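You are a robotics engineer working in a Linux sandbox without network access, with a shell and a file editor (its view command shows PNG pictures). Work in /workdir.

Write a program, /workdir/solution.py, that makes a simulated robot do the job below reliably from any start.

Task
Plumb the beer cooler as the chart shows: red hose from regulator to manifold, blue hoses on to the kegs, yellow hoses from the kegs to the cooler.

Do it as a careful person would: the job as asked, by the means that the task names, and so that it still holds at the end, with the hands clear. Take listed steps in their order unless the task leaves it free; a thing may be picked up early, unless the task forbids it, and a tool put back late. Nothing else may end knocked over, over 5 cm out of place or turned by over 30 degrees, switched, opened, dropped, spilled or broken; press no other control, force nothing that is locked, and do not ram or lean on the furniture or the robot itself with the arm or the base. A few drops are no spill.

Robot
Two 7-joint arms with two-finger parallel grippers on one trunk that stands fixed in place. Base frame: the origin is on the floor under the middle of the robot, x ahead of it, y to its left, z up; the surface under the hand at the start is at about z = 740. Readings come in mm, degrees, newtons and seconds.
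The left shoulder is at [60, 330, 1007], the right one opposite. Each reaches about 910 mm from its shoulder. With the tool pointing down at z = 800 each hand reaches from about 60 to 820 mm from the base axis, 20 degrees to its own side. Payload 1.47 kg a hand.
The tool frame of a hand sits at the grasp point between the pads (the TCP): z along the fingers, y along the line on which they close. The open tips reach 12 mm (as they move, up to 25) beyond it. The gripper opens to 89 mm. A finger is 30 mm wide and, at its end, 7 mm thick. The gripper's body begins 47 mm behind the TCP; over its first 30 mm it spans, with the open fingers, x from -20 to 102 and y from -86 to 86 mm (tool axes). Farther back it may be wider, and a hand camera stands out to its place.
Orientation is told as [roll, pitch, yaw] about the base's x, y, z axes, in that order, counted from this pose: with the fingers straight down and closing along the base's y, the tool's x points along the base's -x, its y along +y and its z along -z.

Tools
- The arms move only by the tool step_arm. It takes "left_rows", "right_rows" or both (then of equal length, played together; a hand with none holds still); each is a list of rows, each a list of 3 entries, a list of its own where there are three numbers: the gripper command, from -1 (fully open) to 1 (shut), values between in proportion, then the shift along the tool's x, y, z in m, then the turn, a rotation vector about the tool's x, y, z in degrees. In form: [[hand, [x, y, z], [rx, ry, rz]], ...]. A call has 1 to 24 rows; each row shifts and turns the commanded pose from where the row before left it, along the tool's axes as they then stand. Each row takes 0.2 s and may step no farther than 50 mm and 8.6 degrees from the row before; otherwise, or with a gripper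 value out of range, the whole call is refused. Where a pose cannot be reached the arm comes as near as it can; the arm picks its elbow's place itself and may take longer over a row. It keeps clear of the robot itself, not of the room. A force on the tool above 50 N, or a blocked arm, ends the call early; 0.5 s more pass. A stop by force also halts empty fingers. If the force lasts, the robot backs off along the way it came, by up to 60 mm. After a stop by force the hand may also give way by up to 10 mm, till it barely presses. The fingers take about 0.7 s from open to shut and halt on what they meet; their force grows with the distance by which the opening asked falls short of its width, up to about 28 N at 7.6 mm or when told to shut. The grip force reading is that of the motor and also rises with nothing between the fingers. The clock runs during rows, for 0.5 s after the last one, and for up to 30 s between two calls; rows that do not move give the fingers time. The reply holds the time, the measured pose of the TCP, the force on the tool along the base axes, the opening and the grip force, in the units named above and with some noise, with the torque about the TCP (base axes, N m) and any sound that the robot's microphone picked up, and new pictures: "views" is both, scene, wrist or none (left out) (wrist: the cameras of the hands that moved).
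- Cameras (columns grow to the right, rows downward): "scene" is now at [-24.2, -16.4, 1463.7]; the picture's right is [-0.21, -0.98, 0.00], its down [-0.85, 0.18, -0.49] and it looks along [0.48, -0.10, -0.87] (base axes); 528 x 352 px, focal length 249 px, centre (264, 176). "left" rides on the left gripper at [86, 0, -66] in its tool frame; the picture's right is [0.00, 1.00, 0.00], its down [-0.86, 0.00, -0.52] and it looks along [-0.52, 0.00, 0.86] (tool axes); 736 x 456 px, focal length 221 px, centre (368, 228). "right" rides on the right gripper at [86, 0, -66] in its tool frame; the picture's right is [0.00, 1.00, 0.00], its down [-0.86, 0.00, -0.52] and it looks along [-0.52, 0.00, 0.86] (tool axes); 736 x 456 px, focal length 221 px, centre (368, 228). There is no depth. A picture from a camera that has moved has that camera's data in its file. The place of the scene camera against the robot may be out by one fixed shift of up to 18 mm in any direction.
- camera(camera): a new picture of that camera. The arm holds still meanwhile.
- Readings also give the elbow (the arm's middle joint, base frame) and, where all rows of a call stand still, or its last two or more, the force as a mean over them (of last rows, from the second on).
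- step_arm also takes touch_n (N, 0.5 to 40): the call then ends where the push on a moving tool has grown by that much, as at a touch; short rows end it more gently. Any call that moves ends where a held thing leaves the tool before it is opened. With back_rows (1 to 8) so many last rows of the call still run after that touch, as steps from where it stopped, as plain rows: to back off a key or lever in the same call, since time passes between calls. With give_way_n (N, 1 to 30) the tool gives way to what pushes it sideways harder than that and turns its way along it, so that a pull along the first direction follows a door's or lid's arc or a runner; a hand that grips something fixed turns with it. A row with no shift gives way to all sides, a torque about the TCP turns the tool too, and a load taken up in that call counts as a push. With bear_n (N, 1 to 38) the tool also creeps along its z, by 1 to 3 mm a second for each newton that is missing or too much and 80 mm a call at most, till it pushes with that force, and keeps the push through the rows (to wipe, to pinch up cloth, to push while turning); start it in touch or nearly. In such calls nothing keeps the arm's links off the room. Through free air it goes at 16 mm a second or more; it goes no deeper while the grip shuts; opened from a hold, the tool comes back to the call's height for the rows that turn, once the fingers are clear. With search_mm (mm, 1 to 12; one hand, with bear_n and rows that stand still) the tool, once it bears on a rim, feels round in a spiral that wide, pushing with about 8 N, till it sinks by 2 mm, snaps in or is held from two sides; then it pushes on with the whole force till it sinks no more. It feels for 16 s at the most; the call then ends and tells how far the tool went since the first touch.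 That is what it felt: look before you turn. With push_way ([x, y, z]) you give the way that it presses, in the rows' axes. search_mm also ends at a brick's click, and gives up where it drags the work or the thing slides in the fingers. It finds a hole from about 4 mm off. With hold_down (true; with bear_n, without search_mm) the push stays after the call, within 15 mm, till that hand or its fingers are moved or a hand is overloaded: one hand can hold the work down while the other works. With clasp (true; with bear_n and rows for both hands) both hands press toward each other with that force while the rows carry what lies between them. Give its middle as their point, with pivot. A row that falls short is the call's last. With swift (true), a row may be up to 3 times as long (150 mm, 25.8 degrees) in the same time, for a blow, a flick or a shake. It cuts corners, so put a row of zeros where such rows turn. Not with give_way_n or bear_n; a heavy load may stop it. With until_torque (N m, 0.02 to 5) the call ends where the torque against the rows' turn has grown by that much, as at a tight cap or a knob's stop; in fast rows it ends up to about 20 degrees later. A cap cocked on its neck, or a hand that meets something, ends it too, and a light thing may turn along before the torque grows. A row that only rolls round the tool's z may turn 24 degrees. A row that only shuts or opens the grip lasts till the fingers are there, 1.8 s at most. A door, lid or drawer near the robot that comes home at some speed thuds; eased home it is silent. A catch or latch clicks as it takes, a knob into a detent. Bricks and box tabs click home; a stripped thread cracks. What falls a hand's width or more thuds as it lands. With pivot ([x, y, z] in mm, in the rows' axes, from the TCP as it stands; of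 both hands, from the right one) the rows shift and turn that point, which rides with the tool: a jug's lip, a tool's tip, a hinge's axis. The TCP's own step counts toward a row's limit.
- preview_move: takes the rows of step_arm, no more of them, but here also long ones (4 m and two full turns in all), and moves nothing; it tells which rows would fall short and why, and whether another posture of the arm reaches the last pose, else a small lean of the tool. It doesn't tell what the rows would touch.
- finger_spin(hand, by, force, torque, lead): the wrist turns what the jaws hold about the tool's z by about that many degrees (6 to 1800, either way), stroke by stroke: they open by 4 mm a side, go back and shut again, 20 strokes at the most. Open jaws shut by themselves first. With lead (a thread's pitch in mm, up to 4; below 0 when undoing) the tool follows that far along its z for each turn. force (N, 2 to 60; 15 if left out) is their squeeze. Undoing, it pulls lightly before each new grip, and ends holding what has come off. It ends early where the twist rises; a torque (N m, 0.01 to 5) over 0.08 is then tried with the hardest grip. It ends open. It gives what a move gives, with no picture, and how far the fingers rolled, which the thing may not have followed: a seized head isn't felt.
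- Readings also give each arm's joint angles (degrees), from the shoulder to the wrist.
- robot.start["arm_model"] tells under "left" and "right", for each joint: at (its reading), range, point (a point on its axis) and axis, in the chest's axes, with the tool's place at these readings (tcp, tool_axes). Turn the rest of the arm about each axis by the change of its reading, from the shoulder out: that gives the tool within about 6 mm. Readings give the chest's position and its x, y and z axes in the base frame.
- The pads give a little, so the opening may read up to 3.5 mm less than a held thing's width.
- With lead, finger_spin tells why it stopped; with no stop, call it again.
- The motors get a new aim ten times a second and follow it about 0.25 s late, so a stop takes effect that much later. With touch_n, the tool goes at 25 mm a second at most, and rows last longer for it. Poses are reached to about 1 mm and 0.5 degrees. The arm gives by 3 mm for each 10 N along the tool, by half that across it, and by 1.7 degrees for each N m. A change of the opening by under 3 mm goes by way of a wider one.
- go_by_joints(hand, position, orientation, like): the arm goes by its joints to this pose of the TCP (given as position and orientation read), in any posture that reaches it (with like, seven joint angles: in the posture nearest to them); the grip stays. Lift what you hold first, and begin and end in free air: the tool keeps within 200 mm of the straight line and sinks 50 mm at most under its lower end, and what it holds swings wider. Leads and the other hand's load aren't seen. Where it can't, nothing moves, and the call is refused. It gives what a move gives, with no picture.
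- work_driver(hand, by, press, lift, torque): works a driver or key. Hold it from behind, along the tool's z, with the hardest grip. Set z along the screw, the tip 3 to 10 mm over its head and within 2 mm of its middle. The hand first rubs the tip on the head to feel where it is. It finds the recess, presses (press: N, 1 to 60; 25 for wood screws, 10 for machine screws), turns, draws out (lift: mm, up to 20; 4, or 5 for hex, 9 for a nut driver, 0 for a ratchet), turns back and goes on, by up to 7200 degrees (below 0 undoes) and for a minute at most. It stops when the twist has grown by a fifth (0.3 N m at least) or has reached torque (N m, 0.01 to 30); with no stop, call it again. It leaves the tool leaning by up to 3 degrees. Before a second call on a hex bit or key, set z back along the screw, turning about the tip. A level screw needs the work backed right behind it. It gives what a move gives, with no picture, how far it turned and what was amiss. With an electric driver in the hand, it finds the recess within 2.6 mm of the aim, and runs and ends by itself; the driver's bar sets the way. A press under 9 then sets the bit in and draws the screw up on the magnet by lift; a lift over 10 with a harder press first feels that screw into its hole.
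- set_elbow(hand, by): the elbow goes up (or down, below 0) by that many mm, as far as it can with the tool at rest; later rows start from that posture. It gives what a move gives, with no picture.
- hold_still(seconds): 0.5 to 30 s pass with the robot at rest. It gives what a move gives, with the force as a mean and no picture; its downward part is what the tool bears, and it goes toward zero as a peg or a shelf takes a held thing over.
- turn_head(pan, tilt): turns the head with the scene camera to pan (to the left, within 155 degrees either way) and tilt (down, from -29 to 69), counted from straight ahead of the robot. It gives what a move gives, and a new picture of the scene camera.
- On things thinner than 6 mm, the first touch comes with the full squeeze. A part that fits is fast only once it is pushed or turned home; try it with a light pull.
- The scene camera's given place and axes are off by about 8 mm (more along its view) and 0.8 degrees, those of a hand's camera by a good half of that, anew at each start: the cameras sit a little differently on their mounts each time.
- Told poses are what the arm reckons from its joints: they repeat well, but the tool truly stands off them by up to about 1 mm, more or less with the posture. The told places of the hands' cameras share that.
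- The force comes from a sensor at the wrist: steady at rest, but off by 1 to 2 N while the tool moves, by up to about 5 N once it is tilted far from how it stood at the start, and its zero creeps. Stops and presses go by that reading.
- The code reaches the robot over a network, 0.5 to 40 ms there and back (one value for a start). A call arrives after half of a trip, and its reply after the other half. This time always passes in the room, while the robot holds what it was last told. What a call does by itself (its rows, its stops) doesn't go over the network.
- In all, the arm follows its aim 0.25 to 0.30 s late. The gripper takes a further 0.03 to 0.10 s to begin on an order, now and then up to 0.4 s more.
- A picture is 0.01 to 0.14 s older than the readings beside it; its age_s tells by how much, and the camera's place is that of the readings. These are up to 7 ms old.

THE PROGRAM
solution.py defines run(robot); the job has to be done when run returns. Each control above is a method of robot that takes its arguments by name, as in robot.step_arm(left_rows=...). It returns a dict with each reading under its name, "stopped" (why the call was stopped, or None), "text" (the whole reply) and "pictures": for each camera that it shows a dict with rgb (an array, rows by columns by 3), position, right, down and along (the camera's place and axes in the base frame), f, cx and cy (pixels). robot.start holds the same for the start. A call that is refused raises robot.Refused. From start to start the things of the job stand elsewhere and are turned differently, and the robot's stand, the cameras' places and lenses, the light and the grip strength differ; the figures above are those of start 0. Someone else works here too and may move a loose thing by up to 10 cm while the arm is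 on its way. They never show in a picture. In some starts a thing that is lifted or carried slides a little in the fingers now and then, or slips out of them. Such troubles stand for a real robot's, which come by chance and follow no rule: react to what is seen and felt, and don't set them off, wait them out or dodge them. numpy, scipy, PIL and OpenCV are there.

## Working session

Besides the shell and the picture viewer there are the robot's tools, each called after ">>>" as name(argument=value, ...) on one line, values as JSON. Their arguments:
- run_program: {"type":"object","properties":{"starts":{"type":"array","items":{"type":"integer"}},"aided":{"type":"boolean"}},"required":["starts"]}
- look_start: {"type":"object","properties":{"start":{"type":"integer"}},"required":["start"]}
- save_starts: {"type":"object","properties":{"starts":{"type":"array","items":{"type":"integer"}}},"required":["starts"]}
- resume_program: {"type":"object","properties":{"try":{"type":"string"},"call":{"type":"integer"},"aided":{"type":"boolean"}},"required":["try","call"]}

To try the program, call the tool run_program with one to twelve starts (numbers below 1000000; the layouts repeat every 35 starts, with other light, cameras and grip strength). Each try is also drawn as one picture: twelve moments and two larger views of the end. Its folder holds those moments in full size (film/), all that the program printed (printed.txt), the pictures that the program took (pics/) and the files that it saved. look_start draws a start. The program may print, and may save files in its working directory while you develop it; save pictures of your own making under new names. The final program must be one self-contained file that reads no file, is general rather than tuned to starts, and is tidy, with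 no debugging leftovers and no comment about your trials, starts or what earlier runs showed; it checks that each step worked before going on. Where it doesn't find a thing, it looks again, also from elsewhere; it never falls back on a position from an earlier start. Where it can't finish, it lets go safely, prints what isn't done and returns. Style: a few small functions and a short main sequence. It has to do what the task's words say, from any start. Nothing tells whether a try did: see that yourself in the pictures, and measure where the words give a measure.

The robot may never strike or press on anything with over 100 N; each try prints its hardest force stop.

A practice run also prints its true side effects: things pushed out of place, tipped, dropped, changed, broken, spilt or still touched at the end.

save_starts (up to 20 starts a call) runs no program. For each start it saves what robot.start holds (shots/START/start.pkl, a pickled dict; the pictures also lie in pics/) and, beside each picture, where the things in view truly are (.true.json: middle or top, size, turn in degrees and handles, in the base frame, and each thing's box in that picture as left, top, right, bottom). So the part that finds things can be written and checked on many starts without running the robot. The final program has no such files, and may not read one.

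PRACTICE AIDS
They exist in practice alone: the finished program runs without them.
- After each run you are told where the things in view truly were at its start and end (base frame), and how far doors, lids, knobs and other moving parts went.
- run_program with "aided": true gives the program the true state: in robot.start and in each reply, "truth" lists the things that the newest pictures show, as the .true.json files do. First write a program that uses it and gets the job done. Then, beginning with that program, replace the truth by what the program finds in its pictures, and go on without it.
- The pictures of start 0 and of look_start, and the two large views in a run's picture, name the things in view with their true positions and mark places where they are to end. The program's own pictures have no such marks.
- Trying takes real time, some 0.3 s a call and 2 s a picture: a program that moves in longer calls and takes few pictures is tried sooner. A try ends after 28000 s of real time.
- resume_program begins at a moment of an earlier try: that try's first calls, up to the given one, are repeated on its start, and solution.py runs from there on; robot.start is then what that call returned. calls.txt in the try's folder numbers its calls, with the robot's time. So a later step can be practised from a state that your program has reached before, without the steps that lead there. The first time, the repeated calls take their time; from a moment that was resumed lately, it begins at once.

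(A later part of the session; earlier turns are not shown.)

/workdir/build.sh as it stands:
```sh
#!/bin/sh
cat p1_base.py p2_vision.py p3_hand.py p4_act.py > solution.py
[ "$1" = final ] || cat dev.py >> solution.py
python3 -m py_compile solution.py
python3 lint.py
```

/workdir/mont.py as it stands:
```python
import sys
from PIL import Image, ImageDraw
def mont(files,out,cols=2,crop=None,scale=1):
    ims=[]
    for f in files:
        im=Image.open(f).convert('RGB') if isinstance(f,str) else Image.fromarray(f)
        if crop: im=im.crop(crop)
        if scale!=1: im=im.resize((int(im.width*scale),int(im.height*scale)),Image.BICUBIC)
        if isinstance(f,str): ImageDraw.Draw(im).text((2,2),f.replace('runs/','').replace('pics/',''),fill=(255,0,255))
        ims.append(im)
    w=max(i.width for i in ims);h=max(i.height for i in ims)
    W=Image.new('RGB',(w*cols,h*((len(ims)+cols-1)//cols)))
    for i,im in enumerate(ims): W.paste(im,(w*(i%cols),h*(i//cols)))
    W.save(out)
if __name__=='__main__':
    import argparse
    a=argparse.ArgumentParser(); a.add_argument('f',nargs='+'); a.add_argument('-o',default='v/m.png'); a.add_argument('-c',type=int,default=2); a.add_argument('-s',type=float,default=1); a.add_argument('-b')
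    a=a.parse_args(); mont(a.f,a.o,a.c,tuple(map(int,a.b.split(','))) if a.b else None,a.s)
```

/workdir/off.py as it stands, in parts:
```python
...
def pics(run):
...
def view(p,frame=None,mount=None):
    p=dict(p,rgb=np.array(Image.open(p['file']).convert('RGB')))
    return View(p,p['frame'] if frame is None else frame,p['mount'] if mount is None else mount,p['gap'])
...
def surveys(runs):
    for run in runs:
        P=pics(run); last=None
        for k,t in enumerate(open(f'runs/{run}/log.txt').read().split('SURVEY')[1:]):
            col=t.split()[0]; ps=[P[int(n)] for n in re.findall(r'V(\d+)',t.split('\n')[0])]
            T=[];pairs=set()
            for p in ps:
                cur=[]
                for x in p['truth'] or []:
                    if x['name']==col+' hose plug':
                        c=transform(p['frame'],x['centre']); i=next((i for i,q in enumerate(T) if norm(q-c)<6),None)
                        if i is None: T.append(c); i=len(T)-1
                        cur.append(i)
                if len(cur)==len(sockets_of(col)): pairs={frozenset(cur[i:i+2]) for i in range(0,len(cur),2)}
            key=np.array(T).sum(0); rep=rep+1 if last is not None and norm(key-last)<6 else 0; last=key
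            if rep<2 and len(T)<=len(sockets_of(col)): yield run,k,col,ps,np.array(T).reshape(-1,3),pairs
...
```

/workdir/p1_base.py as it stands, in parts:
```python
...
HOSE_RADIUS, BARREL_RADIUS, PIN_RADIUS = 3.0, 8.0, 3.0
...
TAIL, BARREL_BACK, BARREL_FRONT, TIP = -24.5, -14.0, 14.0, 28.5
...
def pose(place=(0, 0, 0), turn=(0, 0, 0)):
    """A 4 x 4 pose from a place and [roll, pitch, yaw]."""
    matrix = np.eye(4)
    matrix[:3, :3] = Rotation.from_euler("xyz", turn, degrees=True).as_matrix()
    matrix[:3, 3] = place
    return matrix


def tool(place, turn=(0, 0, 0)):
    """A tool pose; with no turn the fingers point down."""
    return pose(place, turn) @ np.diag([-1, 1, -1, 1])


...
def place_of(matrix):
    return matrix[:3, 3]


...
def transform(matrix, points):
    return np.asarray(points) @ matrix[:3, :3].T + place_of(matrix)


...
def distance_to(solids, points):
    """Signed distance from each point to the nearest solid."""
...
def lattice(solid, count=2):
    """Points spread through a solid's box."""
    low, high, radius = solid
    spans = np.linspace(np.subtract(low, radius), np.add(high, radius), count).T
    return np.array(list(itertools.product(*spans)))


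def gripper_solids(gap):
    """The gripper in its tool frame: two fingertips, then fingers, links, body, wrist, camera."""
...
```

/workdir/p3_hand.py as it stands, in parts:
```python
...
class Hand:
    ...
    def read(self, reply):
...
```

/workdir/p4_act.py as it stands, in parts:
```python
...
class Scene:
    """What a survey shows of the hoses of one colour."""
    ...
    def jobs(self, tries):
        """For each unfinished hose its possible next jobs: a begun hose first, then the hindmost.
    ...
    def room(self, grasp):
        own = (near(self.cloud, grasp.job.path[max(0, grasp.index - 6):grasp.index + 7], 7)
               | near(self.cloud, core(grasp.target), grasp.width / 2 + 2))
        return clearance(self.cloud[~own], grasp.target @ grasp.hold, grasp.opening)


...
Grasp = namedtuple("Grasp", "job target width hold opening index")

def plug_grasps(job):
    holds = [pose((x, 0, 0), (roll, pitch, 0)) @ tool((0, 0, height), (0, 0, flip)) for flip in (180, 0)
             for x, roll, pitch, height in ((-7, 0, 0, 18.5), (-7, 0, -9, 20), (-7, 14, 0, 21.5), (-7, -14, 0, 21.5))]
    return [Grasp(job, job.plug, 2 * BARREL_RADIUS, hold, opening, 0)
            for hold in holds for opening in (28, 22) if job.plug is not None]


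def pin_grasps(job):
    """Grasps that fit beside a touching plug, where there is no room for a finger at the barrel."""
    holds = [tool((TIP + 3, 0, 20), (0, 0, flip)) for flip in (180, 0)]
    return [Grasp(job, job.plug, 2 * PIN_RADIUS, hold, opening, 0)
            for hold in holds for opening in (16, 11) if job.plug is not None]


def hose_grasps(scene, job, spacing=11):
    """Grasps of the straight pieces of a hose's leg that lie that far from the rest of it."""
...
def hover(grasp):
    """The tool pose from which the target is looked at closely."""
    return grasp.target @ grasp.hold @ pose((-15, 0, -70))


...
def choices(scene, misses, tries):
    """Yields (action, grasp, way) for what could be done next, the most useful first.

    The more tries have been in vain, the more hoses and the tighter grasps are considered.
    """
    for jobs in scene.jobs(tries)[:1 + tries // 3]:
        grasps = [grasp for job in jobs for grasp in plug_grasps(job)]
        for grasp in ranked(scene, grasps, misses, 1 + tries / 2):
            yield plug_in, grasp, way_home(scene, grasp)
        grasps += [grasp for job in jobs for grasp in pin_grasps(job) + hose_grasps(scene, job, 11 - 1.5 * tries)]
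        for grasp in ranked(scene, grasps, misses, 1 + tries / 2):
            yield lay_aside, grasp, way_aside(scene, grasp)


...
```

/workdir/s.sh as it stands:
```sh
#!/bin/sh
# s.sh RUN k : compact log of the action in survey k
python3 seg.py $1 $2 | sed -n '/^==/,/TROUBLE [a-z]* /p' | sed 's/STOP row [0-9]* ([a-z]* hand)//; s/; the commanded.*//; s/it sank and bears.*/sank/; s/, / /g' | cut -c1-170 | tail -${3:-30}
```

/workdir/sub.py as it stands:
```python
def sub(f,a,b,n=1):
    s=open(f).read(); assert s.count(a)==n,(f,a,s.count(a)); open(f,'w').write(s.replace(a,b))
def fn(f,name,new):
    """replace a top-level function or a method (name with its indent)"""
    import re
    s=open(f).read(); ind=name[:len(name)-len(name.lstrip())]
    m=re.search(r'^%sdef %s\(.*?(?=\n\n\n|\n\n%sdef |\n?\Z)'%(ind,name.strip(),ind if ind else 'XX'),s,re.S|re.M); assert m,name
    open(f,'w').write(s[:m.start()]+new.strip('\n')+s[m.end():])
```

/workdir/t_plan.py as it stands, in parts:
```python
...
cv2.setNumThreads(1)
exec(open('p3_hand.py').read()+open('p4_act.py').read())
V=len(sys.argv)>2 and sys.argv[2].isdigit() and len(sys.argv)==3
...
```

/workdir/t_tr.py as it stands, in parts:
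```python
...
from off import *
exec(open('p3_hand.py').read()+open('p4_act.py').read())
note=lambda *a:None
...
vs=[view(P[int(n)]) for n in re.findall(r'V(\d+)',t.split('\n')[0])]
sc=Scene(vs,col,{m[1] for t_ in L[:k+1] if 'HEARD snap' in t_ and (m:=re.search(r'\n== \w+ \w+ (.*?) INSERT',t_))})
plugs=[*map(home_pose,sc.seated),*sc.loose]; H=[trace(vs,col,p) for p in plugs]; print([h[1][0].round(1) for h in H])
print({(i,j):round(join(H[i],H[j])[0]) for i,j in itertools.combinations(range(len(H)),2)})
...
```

View /workdir/v/m.png

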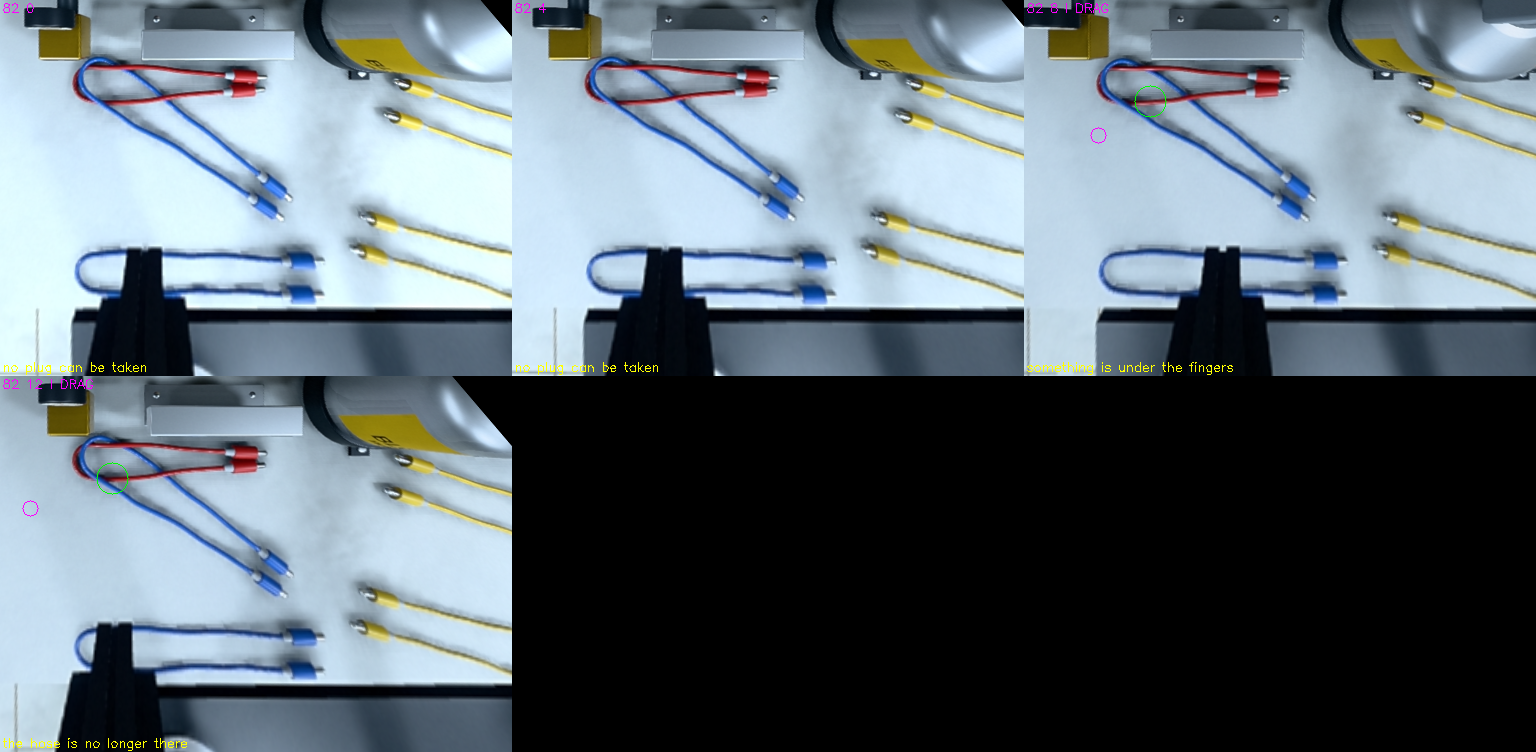

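```bash
cd /workdir && python3 - <<'E'
from sub import *
f='p4_act.py'
fn(f,'plug_grasps','''
def grasps_of_plug(job, along, radius, openings, leans):
    """Grasps at a place along the plug; a lean is (roll, pitch, height of the tool over the plug's axis)."""
    holds = [pose((along, 0, 0), (roll, pitch, 0)) @ tool((0, 0, height), (0, 0, flip))
             for flip in (180, 0) for roll, pitch, height in leans]
    return [Grasp(job, job.plug, 2 * radius, hold, opening, 0)
            for hold in holds for opening in openings if job.plug is not None]


def barrel_grasps(job):
    return grasps_of_plug(job, -7, BARREL_RADIUS, (28, 22), ((0, 0, 18.5), (0, -9, 20), (14, 0, 21.5), (-14, 0, 21.5)))
''')
fn(f,'pin_grasps','''
def pin_grasps(job):
    """Grasps that fit beside a touching plug, where there is no room for a finger at the barrel."""
    return grasps_of_plug(job, TIP + 3, PIN_RADIUS, (16, 11), ((0, 0, 20), (20, 0, 21), (-20, 0, 21)))
''')
sub(f,"in plug_grasps(job)","in barrel_grasps(job)")
E
./build.sh; export OMP_NUM_THREADS=1; python3 t_plan.py 021_start82 0 | tail -4; ./s.sh 021_start75 5 22; for a in "72 10" "89 5" "94 3"; do set -- $a; ./s.sh 021_start$1 $2 | grep -B2 -A1 thud; done
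```

```text
 costs {(0, 1): 5} [(0, 1)]
82 0 no plug can be taken | 1
== left red regulator INSERT <-204.3 152.1 10.1|0.0 8.9 -123.7> 16.00 <-7.0 0.0 18.5|0.0 0.0 180.0> 28 0 <-21.0 350.0 255.0|0.0 0.0 180.0>
   #162 t385 L 23 <-200.2 159.1 101.3|-0.0 -8.8 56.5> F [0.3 -0.2 0.2] gap 0.0 J [-76 107 -45]
close [0.05] [0.05] moved <-0.7 -0.4 -0.0|0.0 -0.1 0.5>
   #164 t388 L 2 touch_n <-204.6 153.0 54.8|-0.1 -8.8 56.7> F [0.5 0.0 0.2] gap 0.0 J [-72 97 -41]
   #165 t389 L 1 <-204.5 153.2 54.6|-0.1 -8.8 56.7> F [0.5 -0.2 0.4] gap 27.9 J [-72 97 -41]
   #166 t391 L 6 touch_n <-201.6 156.5 29.4|-0.1 -8.8 56.7> F [0.5 -0.1 0.5] gap 27.9 J [-70 91 -39]
   #167 t392 L 1 <-202.0 155.9 29.8|-0.1 -8.9 57.2> F [0.7 -0.6 -0.2] gap 19.5 J [-70 91 -39] : the force on the tool passed its limit at 50 N (the readings are from afte
   #168 t392 L 1 <-202.0 155.9 29.8|-0.1 -8.9 57.2> F [0.7 -0.3 0.4] gap 27.6 J [-70 91 -39]
   #169 t402 L 23 touch_n <-205.7 150.9 255.4|-0.2 -8.8 57.2> F [0.3 -0.1 0.4] gap 27.6 J [-75 131 -49]
!! TROUBLE red the fingers do not hold it
   #266 t639 L 4 <-185.6 53.9 56.4|-0.2 0.4 88.5> F [0.3 -0.9 -0.2] gap 15.6 J [-55 104 -50]
   #267 t657 L 22 touch_n <-158.7 67.5 481.7|0.1 0.2 89.2> F [1.6 2.1 -5.6] gap 15.6 J [-68 130 -32]
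   #268 t662 L 24 <-53.8 30.6 276.1|-0.1 -0.2 -179.8> F [0.0 -0.8 -0.3] gap 16.0 J [-86 122 35] HEARD thud thud
   #269 t663 L 2 <-37.7 24.6 241.6|-0.2 -0.2 -179.8> F [-0.1 -0.8 -0.3] gap 16.0 J [-92 126 31]
   #190 t430 R 1 <-249.0 323.0 27.6|-0.1 0.0 71.1> F [0.0 0.7 -0.7] gap 20.0 J [17 78 -141]
   #191 t439 R 23 touch_n <-247.1 322.1 253.7|-0.2 0.1 70.9> F [3.6 0.7 -4.4] gap 20.4 J [20 93 -147]
   #192 t445 R 24 <-221.5 -181.9 278.9|0.0 0.5 -109.5> F [0.4 0.5 -0.3] gap 20.0 J [-98 144 -8] HEARD thud
   #193 t447 R 10 <-209.1 -379.7 289.9|0.2 -0.4 -179.8> F [0.3 0.2 -0.3] gap 20.0 J [-128 137 20]
   #121 t257 R 4 <-100.2 8.5 56.3|0.0 0.1 114.7> F [0.2 0.4 -0.8] gap 15.5 J [-104 149 98]
   #122 t276 R 23 touch_n <-160.7 -72.7 483.5|-0.1 0.1 114.2> F [0.2 0.0 -1.3] gap 15.5 J [-96 148 116]
   #123 t281 R 24 <-39.2 -145.5 243.0|0.1 0.4 179.7> F [0.1 0.3 -1.1] gap 15.8 J [-91 120 35] HEARD thud
   #124 t282 R 1 views <-39.2 -145.7 243.3|0.1 0.4 179.6> F [0.0 0.0 -1.1] gap 15.8 J [-91 120 35]
```

```bash
cd /workdir && python3 story3.py 021_99:11,12,19,22-26,28,29,31-33,35,36 021_86:6,7,14 021_94:14,15
```

```text
(no output)
```

View /workdir/v/m.png

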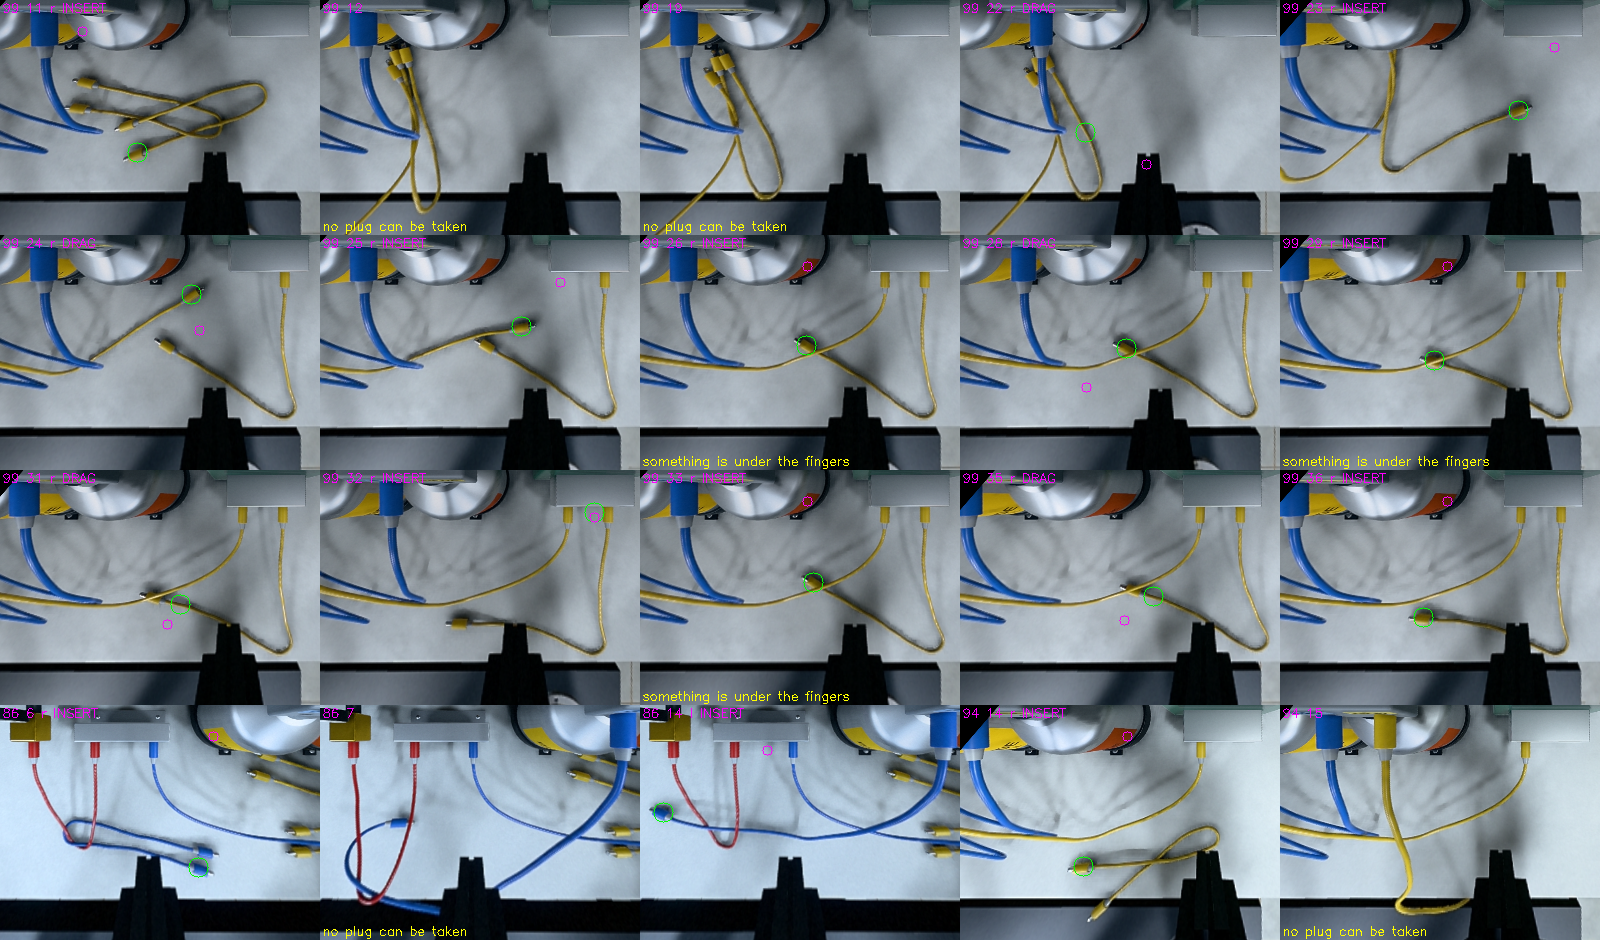

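```bash
cd /workdir && cat > t_why.py <<'E'
# t_why.py RUN k [kinds]: room and clearance of every grasp
from off import *
exec(open('p3_hand.py').read()+open('p4_act.py').read())
note=lambda *a:None
run,k=sys.argv[1].replace('_','_start'),int(sys.argv[2]); P=pics(run); L=open(f'runs/{run}/log.txt').read().split('SURVEY'); t=L[k+1]; col=t.split()[0]
vs=[view(P[int(n)]) for n in re.findall(r'V(\d+)',t.split('\n')[0])]
sc=Scene(vs,col,{m[1] for t_ in L[:k+1] if 'HEARD snap' in t_ and (m:=re.search(r'\n== \w+ \w+ (.*?) INSERT',t_))})
def d(at,op): return distance_to(sc.solids, transform(at, np.vstack([lattice(s, 7) for s in gripper_solids(op)]))).min().round(1)
for job in sc.jobs(3)[0]:
    print(job.socket,job.plug is not None and place_of(job.plug))
    for kind in sys.argv[3]:
        for g in {'b':lambda:barrel_grasps(job),'p':lambda:pin_grasps(job),'h':lambda:hose_grasps(sc,job,8)}[kind]():
            at=g.target@g.hold
            print(kind,g.index,place_of(at).round(),g.hold[0,0].round(),at[:2,2].round(2),g.opening,np.round(sc.room(g),1),d(at,g.opening),d(at@pose((0,0,-26)),0),d(hover(g),0))
E
OMP_NUM_THREADS=1 python3 t_why.py 021_82 0 ph | awk 'NR<80' | grep -v " 16 \[\| 20 \[[ -][0-9. ]* 20"
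```

```text
manifold CO2 [-41.46 148.69   8.  ]
p 0 [-39. 117.  28.] 1.0 [-0.  0.] 11 [-3.9 20. ] -14.0 5.7 16.9
p 0 [-46. 117.  28.] 1.0 [0.34 0.03] 11 [-3.6 20. ] 6.5 30.7 55.4
p 0 [-32. 118.  28.] 1.0 [-0.34 -0.03] 11 [-4.6 20. ] -31.5 -32.3 -20.7
p 0 [-39. 117.  28.] -1.0 [-0.  0.] 11 [-3.9 20. ] -14.0 10.0 23.2
p 0 [-46. 117.  28.] -1.0 [0.34 0.03] 11 [-3.6 20. ] 6.5 30.7 55.4
p 0 [-32. 118.  28.] -1.0 [-0.34 -0.03] 11 [-4.6 20. ] -14.8 -9.0 7.1
h 4 [-45. 191.  25.] 1.0 [0. 0.] 20 [1.  3.6] -15.0 7.0 34.2
h 4 [-45. 191.  25.] 1.0 [0. 0.] 12 [4.7 3.1] -11.4 7.0 34.2
h 4 [-45. 191.  25.] -1.0 [0. 0.] 20 [1.  3.6] -15.0 7.0 32.0
h 4 [-45. 191.  25.] -1.0 [0. 0.] 12 [4.7 3.1] -11.4 7.0 32.0
h 5 [-45. 197.  25.] 1.0 [0. 0.] 20 [1.9 9.4] -15.0 7.0 34.6
h 5 [-45. 197.  25.] 1.0 [0. 0.] 12 [5.  9.1] -11.0 7.0 34.6
h 5 [-45. 197.  25.] -1.0 [0. 0.] 20 [1.9 9.4] -15.0 7.0 32.4
h 5 [-45. 197.  25.] -1.0 [0. 0.] 12 [5.  9.1] -11.0 7.0 32.4
h 6 [-46. 203.  25.] 1.0 [0. 0.] 20 [ 2.7 15.3] -14.5 7.0 35.1
h 6 [-46. 203.  25.] 1.0 [0. 0.] 12 [ 5.  15.1] -10.5 7.0 35.1
h 6 [-46. 203.  25.] -1.0 [0. 0.] 20 [ 2.7 15.3] -14.5 7.0 32.9
h 6 [-46. 203.  25.] -1.0 [0. 0.] 12 [ 5.  15.1] -10.5 7.0 32.9
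h 7 [-46. 209.  25.] 1.0 [0. 0.] 20 [ 3.  19.7] -14.0 7.0 35.5
h 7 [-46. 209.  25.] 1.0 [0. 0.] 12 [ 5.  19.7] -10.0 7.0 35.5
h 7 [-46. 209.  25.] -1.0 [0. 0.] 20 [ 3.  19.7] -14.0 7.0 33.3
h 7 [-46. 209.  25.] -1.0 [0. 0.] 12 [ 5.  19.7] -10.0 7.0 33.3
h 8 [-47. 215.  25.] 1.0 [0. 0.] 12 [ 1.2 20. ] -9.7 7.0 36.1
h 8 [-47. 215.  25.] -1.0 [0. 0.] 12 [ 1.2 20. ] -9.7 7.0 33.2
h 9 [-47. 221.  25.] 1.0 [0. 0.] 20 [-4.8 18.4] -13.2 7.0 36.8
h 9 [-47. 221.  25.] 1.0 [0. 0.] 12 [-3.6 18.4] -9.2 7.0 36.8
h 9 [-47. 221.  25.] -1.0 [0. 0.] 12 [-3.6 20. ] -9.2 7.0 33.0
h 10 [-48. 227.  25.] 1.0 [0. 0.] 20 [-6.  16.4] -12.5 7.0 37.6
h 10 [-48. 227.  25.] 1.0 [0. 0.] 12 [-5.8 16.4] -8.6 7.0 37.6
h 10 [-48. 227.  25.] -1.0 [0. 0.] 12 [-5.8 20. ] -8.6 7.0 33.0
h 11 [-49. 233.  25.] 1.0 [0. 0.] 20 [-6.  14.4] -11.7 7.0 38.6
h 11 [-49. 233.  25.] 1.0 [0. 0.] 12 [-6.  14.4] -7.7 7.0 38.6
h 11 [-49. 233.  25.] -1.0 [0. 0.] 12 [-6. 20.] -7.7 7.0 33.2
h 12 [-50. 239.  25.] 1.0 [0. 0.] 20 [-6. 14.] -10.5 7.0 39.6
h 12 [-50. 239.  25.] 1.0 [0. 0.] 12 [-5.9 14. ] -6.6 7.0 39.6
h 12 [-50. 239.  25.] -1.0 [0. 0.] 12 [-5.9 20. ] -6.6 7.0 34.6
h 13 [-51. 245.  25.] 1.0 [0. 0.] 20 [-6. 14.] -9.4 7.0 40.5
h 13 [-51. 245.  25.] 1.0 [0. 0.] 12 [-6. 14.] -5.4 7.0 40.5
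h 13 [-51. 245.  25.] -1.0 [0. 0.] 12 [-6. 20.] -5.4 7.0 36.3
h 14 [-52. 250.  25.] 1.0 [0. 0.] 20 [-6.5 14. ] -8.4 7.2 41.3
h 14 [-52. 250.  25.] 1.0 [0. 0.] 12 [-5.9 14. ] -4.4 7.2 41.3
h 14 [-52. 250.  25.] -1.0 [0. 0.] 12 [-5.9 20. ] -4.4 7.2 37.7
h 15 [-53. 256.  25.] 1.0 [0. 0.] 20 [-6.5 14. ] -7.4 7.4 42.0
h 15 [-53. 256.  25.] 1.0 [0. 0.] 12 [-5.9 14. ] -3.4 7.4 42.0
h 15 [-53. 256.  25.] -1.0 [0. 0.] 12 [-5.9 20. ] -3.4 7.4 39.0
h 17 [-54. 268.  25.] 1.0 [0. 0.] 20 [-6.4 14. ] -6.2 7.9 37.0
h 17 [-54. 268.  25.] 1.0 [0. 0.] 12 [-6. 14.] -2.3 7.9 37.0
h 17 [-54. 268.  25.] -1.0 [0. 0.] 12 [-6. 20.] -2.3 7.9 39.9
h 18 [-55. 274.  25.] 1.0 [0. 0.] 20 [-5.2 14.4] -2.7 8.3 35.5
h 18 [-55. 274.  25.] 1.0 [0. 0.] 12 [-2.5 14.4] -1.6 8.3 35.5
h 18 [-55. 274.  25.] -1.0 [0. 0.] 12 [-2.5 20. ] -1.6 8.3 40.5
h 19 [-56. 280.  25.] 1.0 [0. 0.] 20 [-1.6 16.3] -0.8 8.8 34.1
h 19 [-56. 280.  25.] 1.0 [0. 0.] 12 [ 0.9 16.3] -0.8 8.8 34.1
h 19 [-56. 280.  25.] -1.0 [0. 0.] 12 [ 0.9 20. ] -0.8 8.8 41.3
h 20 [-56. 286.  25.] 1.0 [0. 0.] 20 [-3.4 19.5] 0.1 11.4 32.4
h 20 [-56. 286.  25.] 1.0 [0. 0.] 12 [-1.2 19.5] 0.1 11.4 32.4
```

```bash
cd /workdir && grep -h STOP runs/021*/log.txt | sed 's/.*STOP row [0-9]* ([a-z]* hand)//; s/[0-9.]\+//g' | cut -c1-60 | sort | uniq -c; python3 story3.py 021_89:20-27 021_75:10-20 021_72:19
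```

```text
      1    # t L  <-  |- - > F [, -, -] gap  J [-, , -] STOP stopped
      1    # t L  bear_n search_mm <  |  > F [-, , ] gap  J [-, , -]
      1    # t L  bear_n search_mm <  |- - -> F [, , -] gap  J [-, ,
      1    # t L  bear_n search_mm <  |- - -> F [-, , -] gap  J [-, 
      1    # t L  bear_n search_mm <  |- - -> F [-, , ] gap  J [-, ,
      2    # t L  bear_n search_mm <  |- - -> F [-, -, -] gap  J [-,
      1    # t L  bear_n search_mm <  |- - > F [, -, -] gap  J [-, ,
      2    # t L  bear_n search_mm <  |- - > F [-, , ] gap  J [-, , 
      1    # t L  bear_n search_mm < - |  -> F [-, , ] gap  J [-, , 
      1    # t L  bear_n search_mm < - |-  -> F [-, , ] gap  J [-, ,
      1    # t L  bear_n search_mm < - |- - -> F [, , -] gap  J [, -
      1    # t L  bear_n search_mm <-  |  -> F [-, -, -] gap  J [-, 
      1    # t L  bear_n search_mm <-  | - -> F [, , -] gap  J [-, ,
      1    # t L  bear_n search_mm <-  | - -> F [, -, -] gap  J [-, 
      1    # t L  bear_n search_mm <-  | - -> F [-, , -] gap  J [-, 
      1    # t L  bear_n search_mm <-  | - -> F [-, , ] gap  J [-, ,
      2    # t L  bear_n search_mm <-  | - -> F [-, -, -] gap  J [-,
      1    # t L  bear_n search_mm <-  | - > F [, -, -] gap  J [-, ,
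      2    # t L  bear_n search_mm <-  | - > F [-, -, -] gap  J [, -
      2    # t L  bear_n search_mm <-  | - > F [-, -, -] gap  J [-, 
      1    # t L  bear_n search_mm <-  | - > F [-, -, ] gap  J [-, ,
      1    # t L  bear_n search_mm <-  |-  -> F [-, , -] gap  J [-, 
      1    # t L  bear_n search_mm <-  |-  -> F [-, -, -] gap  J [-,
      2    # t L  bear_n search_mm <-  |- - -> F [, , -] gap  J [-, 
      1    # t L  bear_n search_mm <-  |- - -> F [, -, -] gap  J [-,
      2    # t L  bear_n search_mm <-  |- - -> F [-, , -] gap  J [-,
      4    # t L  bear_n search_mm <-  |- - -> F [-, -, -] gap  J [-
      1    # t L  bear_n search_mm <-  |- - -> F [-, -, ] gap  J [-,
      3    # t L  bear_n search_mm <-  |- - > F [, , -] gap  J [-, ,
      3    # t L  bear_n search_mm <-  |- - > F [, -, -] gap  J [-, 
      1    # t L  bear_n search_mm <-  |- - > F [-, , -] gap  J [, -
      2    # t L  bear_n search_mm <-  |- - > F [-, , -] gap  J [-, 
      1    # t L  bear_n search_mm <-  |- - > F [-, , ] gap  J [-, ,
      2    # t L  bear_n search_mm <-  |- - > F [-, -, -] gap  J [, 
      3    # t L  bear_n search_mm <-  |- - > F [-, -, -] gap  J [-,
      2    # t L  bear_n search_mm <-  |- - > F [-, -, ] gap  J [, -
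      3    # t L  bear_n search_mm <-  |- - > F [-, -, ] gap  J [-, 
      3    # t L  touch_n <-  |  -> F [, , ] gap  J [-, , ] STOP sto
      3    # t L  touch_n <-  |  -> F [, -, ] gap  J [, -, ] STOP st
      2    # t L  touch_n <-  |  -> F [, -, ] gap  J [-, , ] STOP st
      1    # t L  touch_n <-  |  -> F [-, , ] gap  J [-, , ] STOP st
      1    # t L  touch_n <-  |  > F [, -, ] gap  J [-, , ] STOP sto
      1    # t L  touch_n <-  |  > F [-, , ] gap  J [-, , -] STOP st
      1    # t L  touch_n <-  |  > F [-, -, ] gap  J [-, , -] STOP s
      1    # t L  touch_n <-  | - -> F [, , -] gap  J [, -, ] STOP s
      1    # t L  touch_n <-  | - -> F [, , ] gap  J [-, , ] STOP st
      2    # t L  touch_n <-  | - > F [-, -, ] gap  J [-, , -] STOP 
      1    # t L  touch_n <-  |-  > F [-, , ] gap  J [-, , -] STOP s
      2    # t L  touch_n <-  |- - -> F [, , ] gap  J [-, , ] STOP s
      1    # t L  touch_n <-  |- - > F [, -, ] gap  J [-, , -] STOP 
      1    # t L  touch_n <- - |  -> F [-, -, -] gap  J [-, , ] STOP
      1    # t L  touch_n <- - | - > F [-, -, -] gap  J [, , -] STOP
      1    # t L  touch_n <- - |-  > F [-, -, -] gap  J [, , -] STOP
      2    # t R  bear_n search_mm <  | - > F [-, , -] gap  J [, -, 
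      1    # t R  bear_n search_mm <  | - > F [-, , -] gap  J [-, , 
      1    # t R  bear_n search_mm <  |- - -> F [-, , -] gap  J [-, 
      1    # t R  bear_n search_mm < - |  > F [-, -, -] gap  J [, , 
      5    # t R  bear_n search_mm < - | - -> F [-, , -] gap  J [-, 
      1    # t R  bear_n search_mm < - | - -> F [-, , ] gap  J [-, ,
      1    # t R  bear_n search_mm < - | - -> F [-, -, -] gap  J [-,
      1    # t R  bear_n search_mm < - | - -> F [-, -, ] gap  J [-, 
      6    # t R  bear_n search_mm < - | - > F [-, , -] gap  J [-, ,
      1    # t R  bear_n search_mm < - | - > F [-, , ] gap  J [-, , 
      1    # t R  bear_n search_mm < - | - > F [-, -, -] gap  J [, -
      5    # t R  bear_n search_mm < - | - > F [-, -, -] gap  J [-, 
      4    # t R  bear_n search_mm < - | - > F [-, -, ] gap  J [-, ,
      1    # t R  bear_n search_mm < - |-  -> F [, -, ] gap  J [-, ,
      1    # t R  bear_n search_mm < - |-  -> F [-, -, -] gap  J [-,
      2    # t R  bear_n search_mm < - |- - -> F [-, , -] gap  J [-,
      3    # t R  bear_n search_mm < - |- - > F [-, , -] gap  J [-, 
      1    # t R  bear_n search_mm < - |- - > F [-, -, -] gap  J [-,
      1    # t R  bear_n search_mm <-  | - > F [-, , -] gap  J [, , 
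      1    # t R  bear_n search_mm <- - | - -> F [-, , -] gap  J [-,
      1    # t R  bear_n search_mm <- - | - -> F [-, , ] gap  J [, -
      3    # t R  bear_n search_mm <- - | - > F [-, , -] gap  J [-, 
      1    # t R  bear_n search_mm <- - |- - -> F [, , -] gap  J [, 
      2    # t R  bear_n search_mm <- - |- - -> F [, , -] gap  J [-,
      1    # t R  bear_n search_mm <- - |- - -> F [-, , -] gap  J [,
      2    # t R  bear_n search_mm <- - |- - -> F [-, , -] gap  J [-
      1    # t R  bear_n search_mm <- - |- - -> F [-, , ] gap  J [-,
      2    # t R  bear_n search_mm <- - |- - -> F [-, -, -] gap  J [
      3    # t R  bear_n search_mm <- - |- - > F [, , -] gap  J [-, 
      2    # t R  bear_n search_mm <- - |- - > F [-, , -] gap  J [-,
      2    # t R  bear_n search_mm <- - |- - > F [-, , ] gap  J [-, 
      2    # t R  bear_n search_mm <- - |- - > F [-, -, -] gap  J [-
      1    # t R  touch_n <-  |  -> F [, , ] gap  J [-, , -] STOP st
      1    # t R  touch_n <-  |  -> F [-, , ] gap  J [-, , -] STOP s
      2    # t R  touch_n <-  |  > F [, -, ] gap  J [, , -] STOP sto
      2    # t R  touch_n <-  |  > F [-, , -] gap  J [, , -] STOP st
      1    # t R  touch_n <-  |  > F [-, -, -] gap  J [, , -] STOP s
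      1    # t R  touch_n <-  |- - -> F [, -, ] gap  J [-, , -] STOP
      1    # t R  touch_n <-  |- - > F [-, , ] gap  J [, , -] STOP s
      1    # t R  touch_n <- - |  -> F [, , -] gap  J [-, , -] STOP 
      1    # t R  touch_n <- - |  -> F [, , ] gap  J [-, , -] STOP s
      1    # t R  touch_n <- - |  -> F [, , ] gap  J [-, , ] STOP st
      1    # t R  touch_n <- - |  -> F [-, , ] gap  J [-, , -] STOP 
      2    # t R  touch_n <- - |  -> F [-, -, -] gap  J [-, , -] STO
      1    # t R  touch_n <- - |  > F [, , ] gap  J [, -, ] STOP sto
      1    # t R  touch_n <- - |  > F [, -, ] gap  J [-, , ] STOP st
      1    # t R  touch_n <- - | - -> F [, , -] gap  J [-, , -] STOP
      1    # t R  touch_n <- - | - -> F [-, -, ] gap  J [-, , -] STO
      2    # t R  touch_n <- - | - > F [, -, ] gap  J [, -, ] STOP s
      1    # t R  touch_n <- - | - > F [-, , -] gap  J [, , ] STOP s
      1    # t R  touch_n <- - | - > F [-, , -] gap  J [-, , ] STOP 
      2    # t R  touch_n <- - |-  -> F [, -, ] gap  J [-, , -] STOP
      1    # t R  touch_n <- - |-  -> F [-, , ] gap  J [-, , -] STOP
      2    # t R  touch_n <- - |-  -> F [-, -, ] gap  J [-, , -] STO
      3    # t R  touch_n <- - |-  > F [, , ] gap  J [, -, ] STOP st
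      1    # t R  touch_n <- - |-  > F [, -, ] gap  J [, -, ] STOP s
      1    # t R  touch_n <- - |-  > F [-, , ] gap  J [, -, ] STOP s
      1    # t R  touch_n <- - |-  > F [-, , ] gap  J [-, , ] STOP s
      2    # t R  touch_n <- - |- - -> F [, -, ] gap  J [-, , -] STO
      2    # t R  touch_n <- - |- - > F [, , ] gap  J [, , ] STOP st
      2    # t R  touch_n <- - |- - > F [, -, ] gap  J [, -, ] STOP 
      1    # t R  touch_n <- - |- - > F [, -, ] gap  J [-, , ] STOP 
      1    # t R  touch_n <- - |- - > F [-, , -] gap  J [-, , ] STOP
      1    # t R  touch_n <- - |- - > F [-, -, ] gap  J [-, , ] STOP
```

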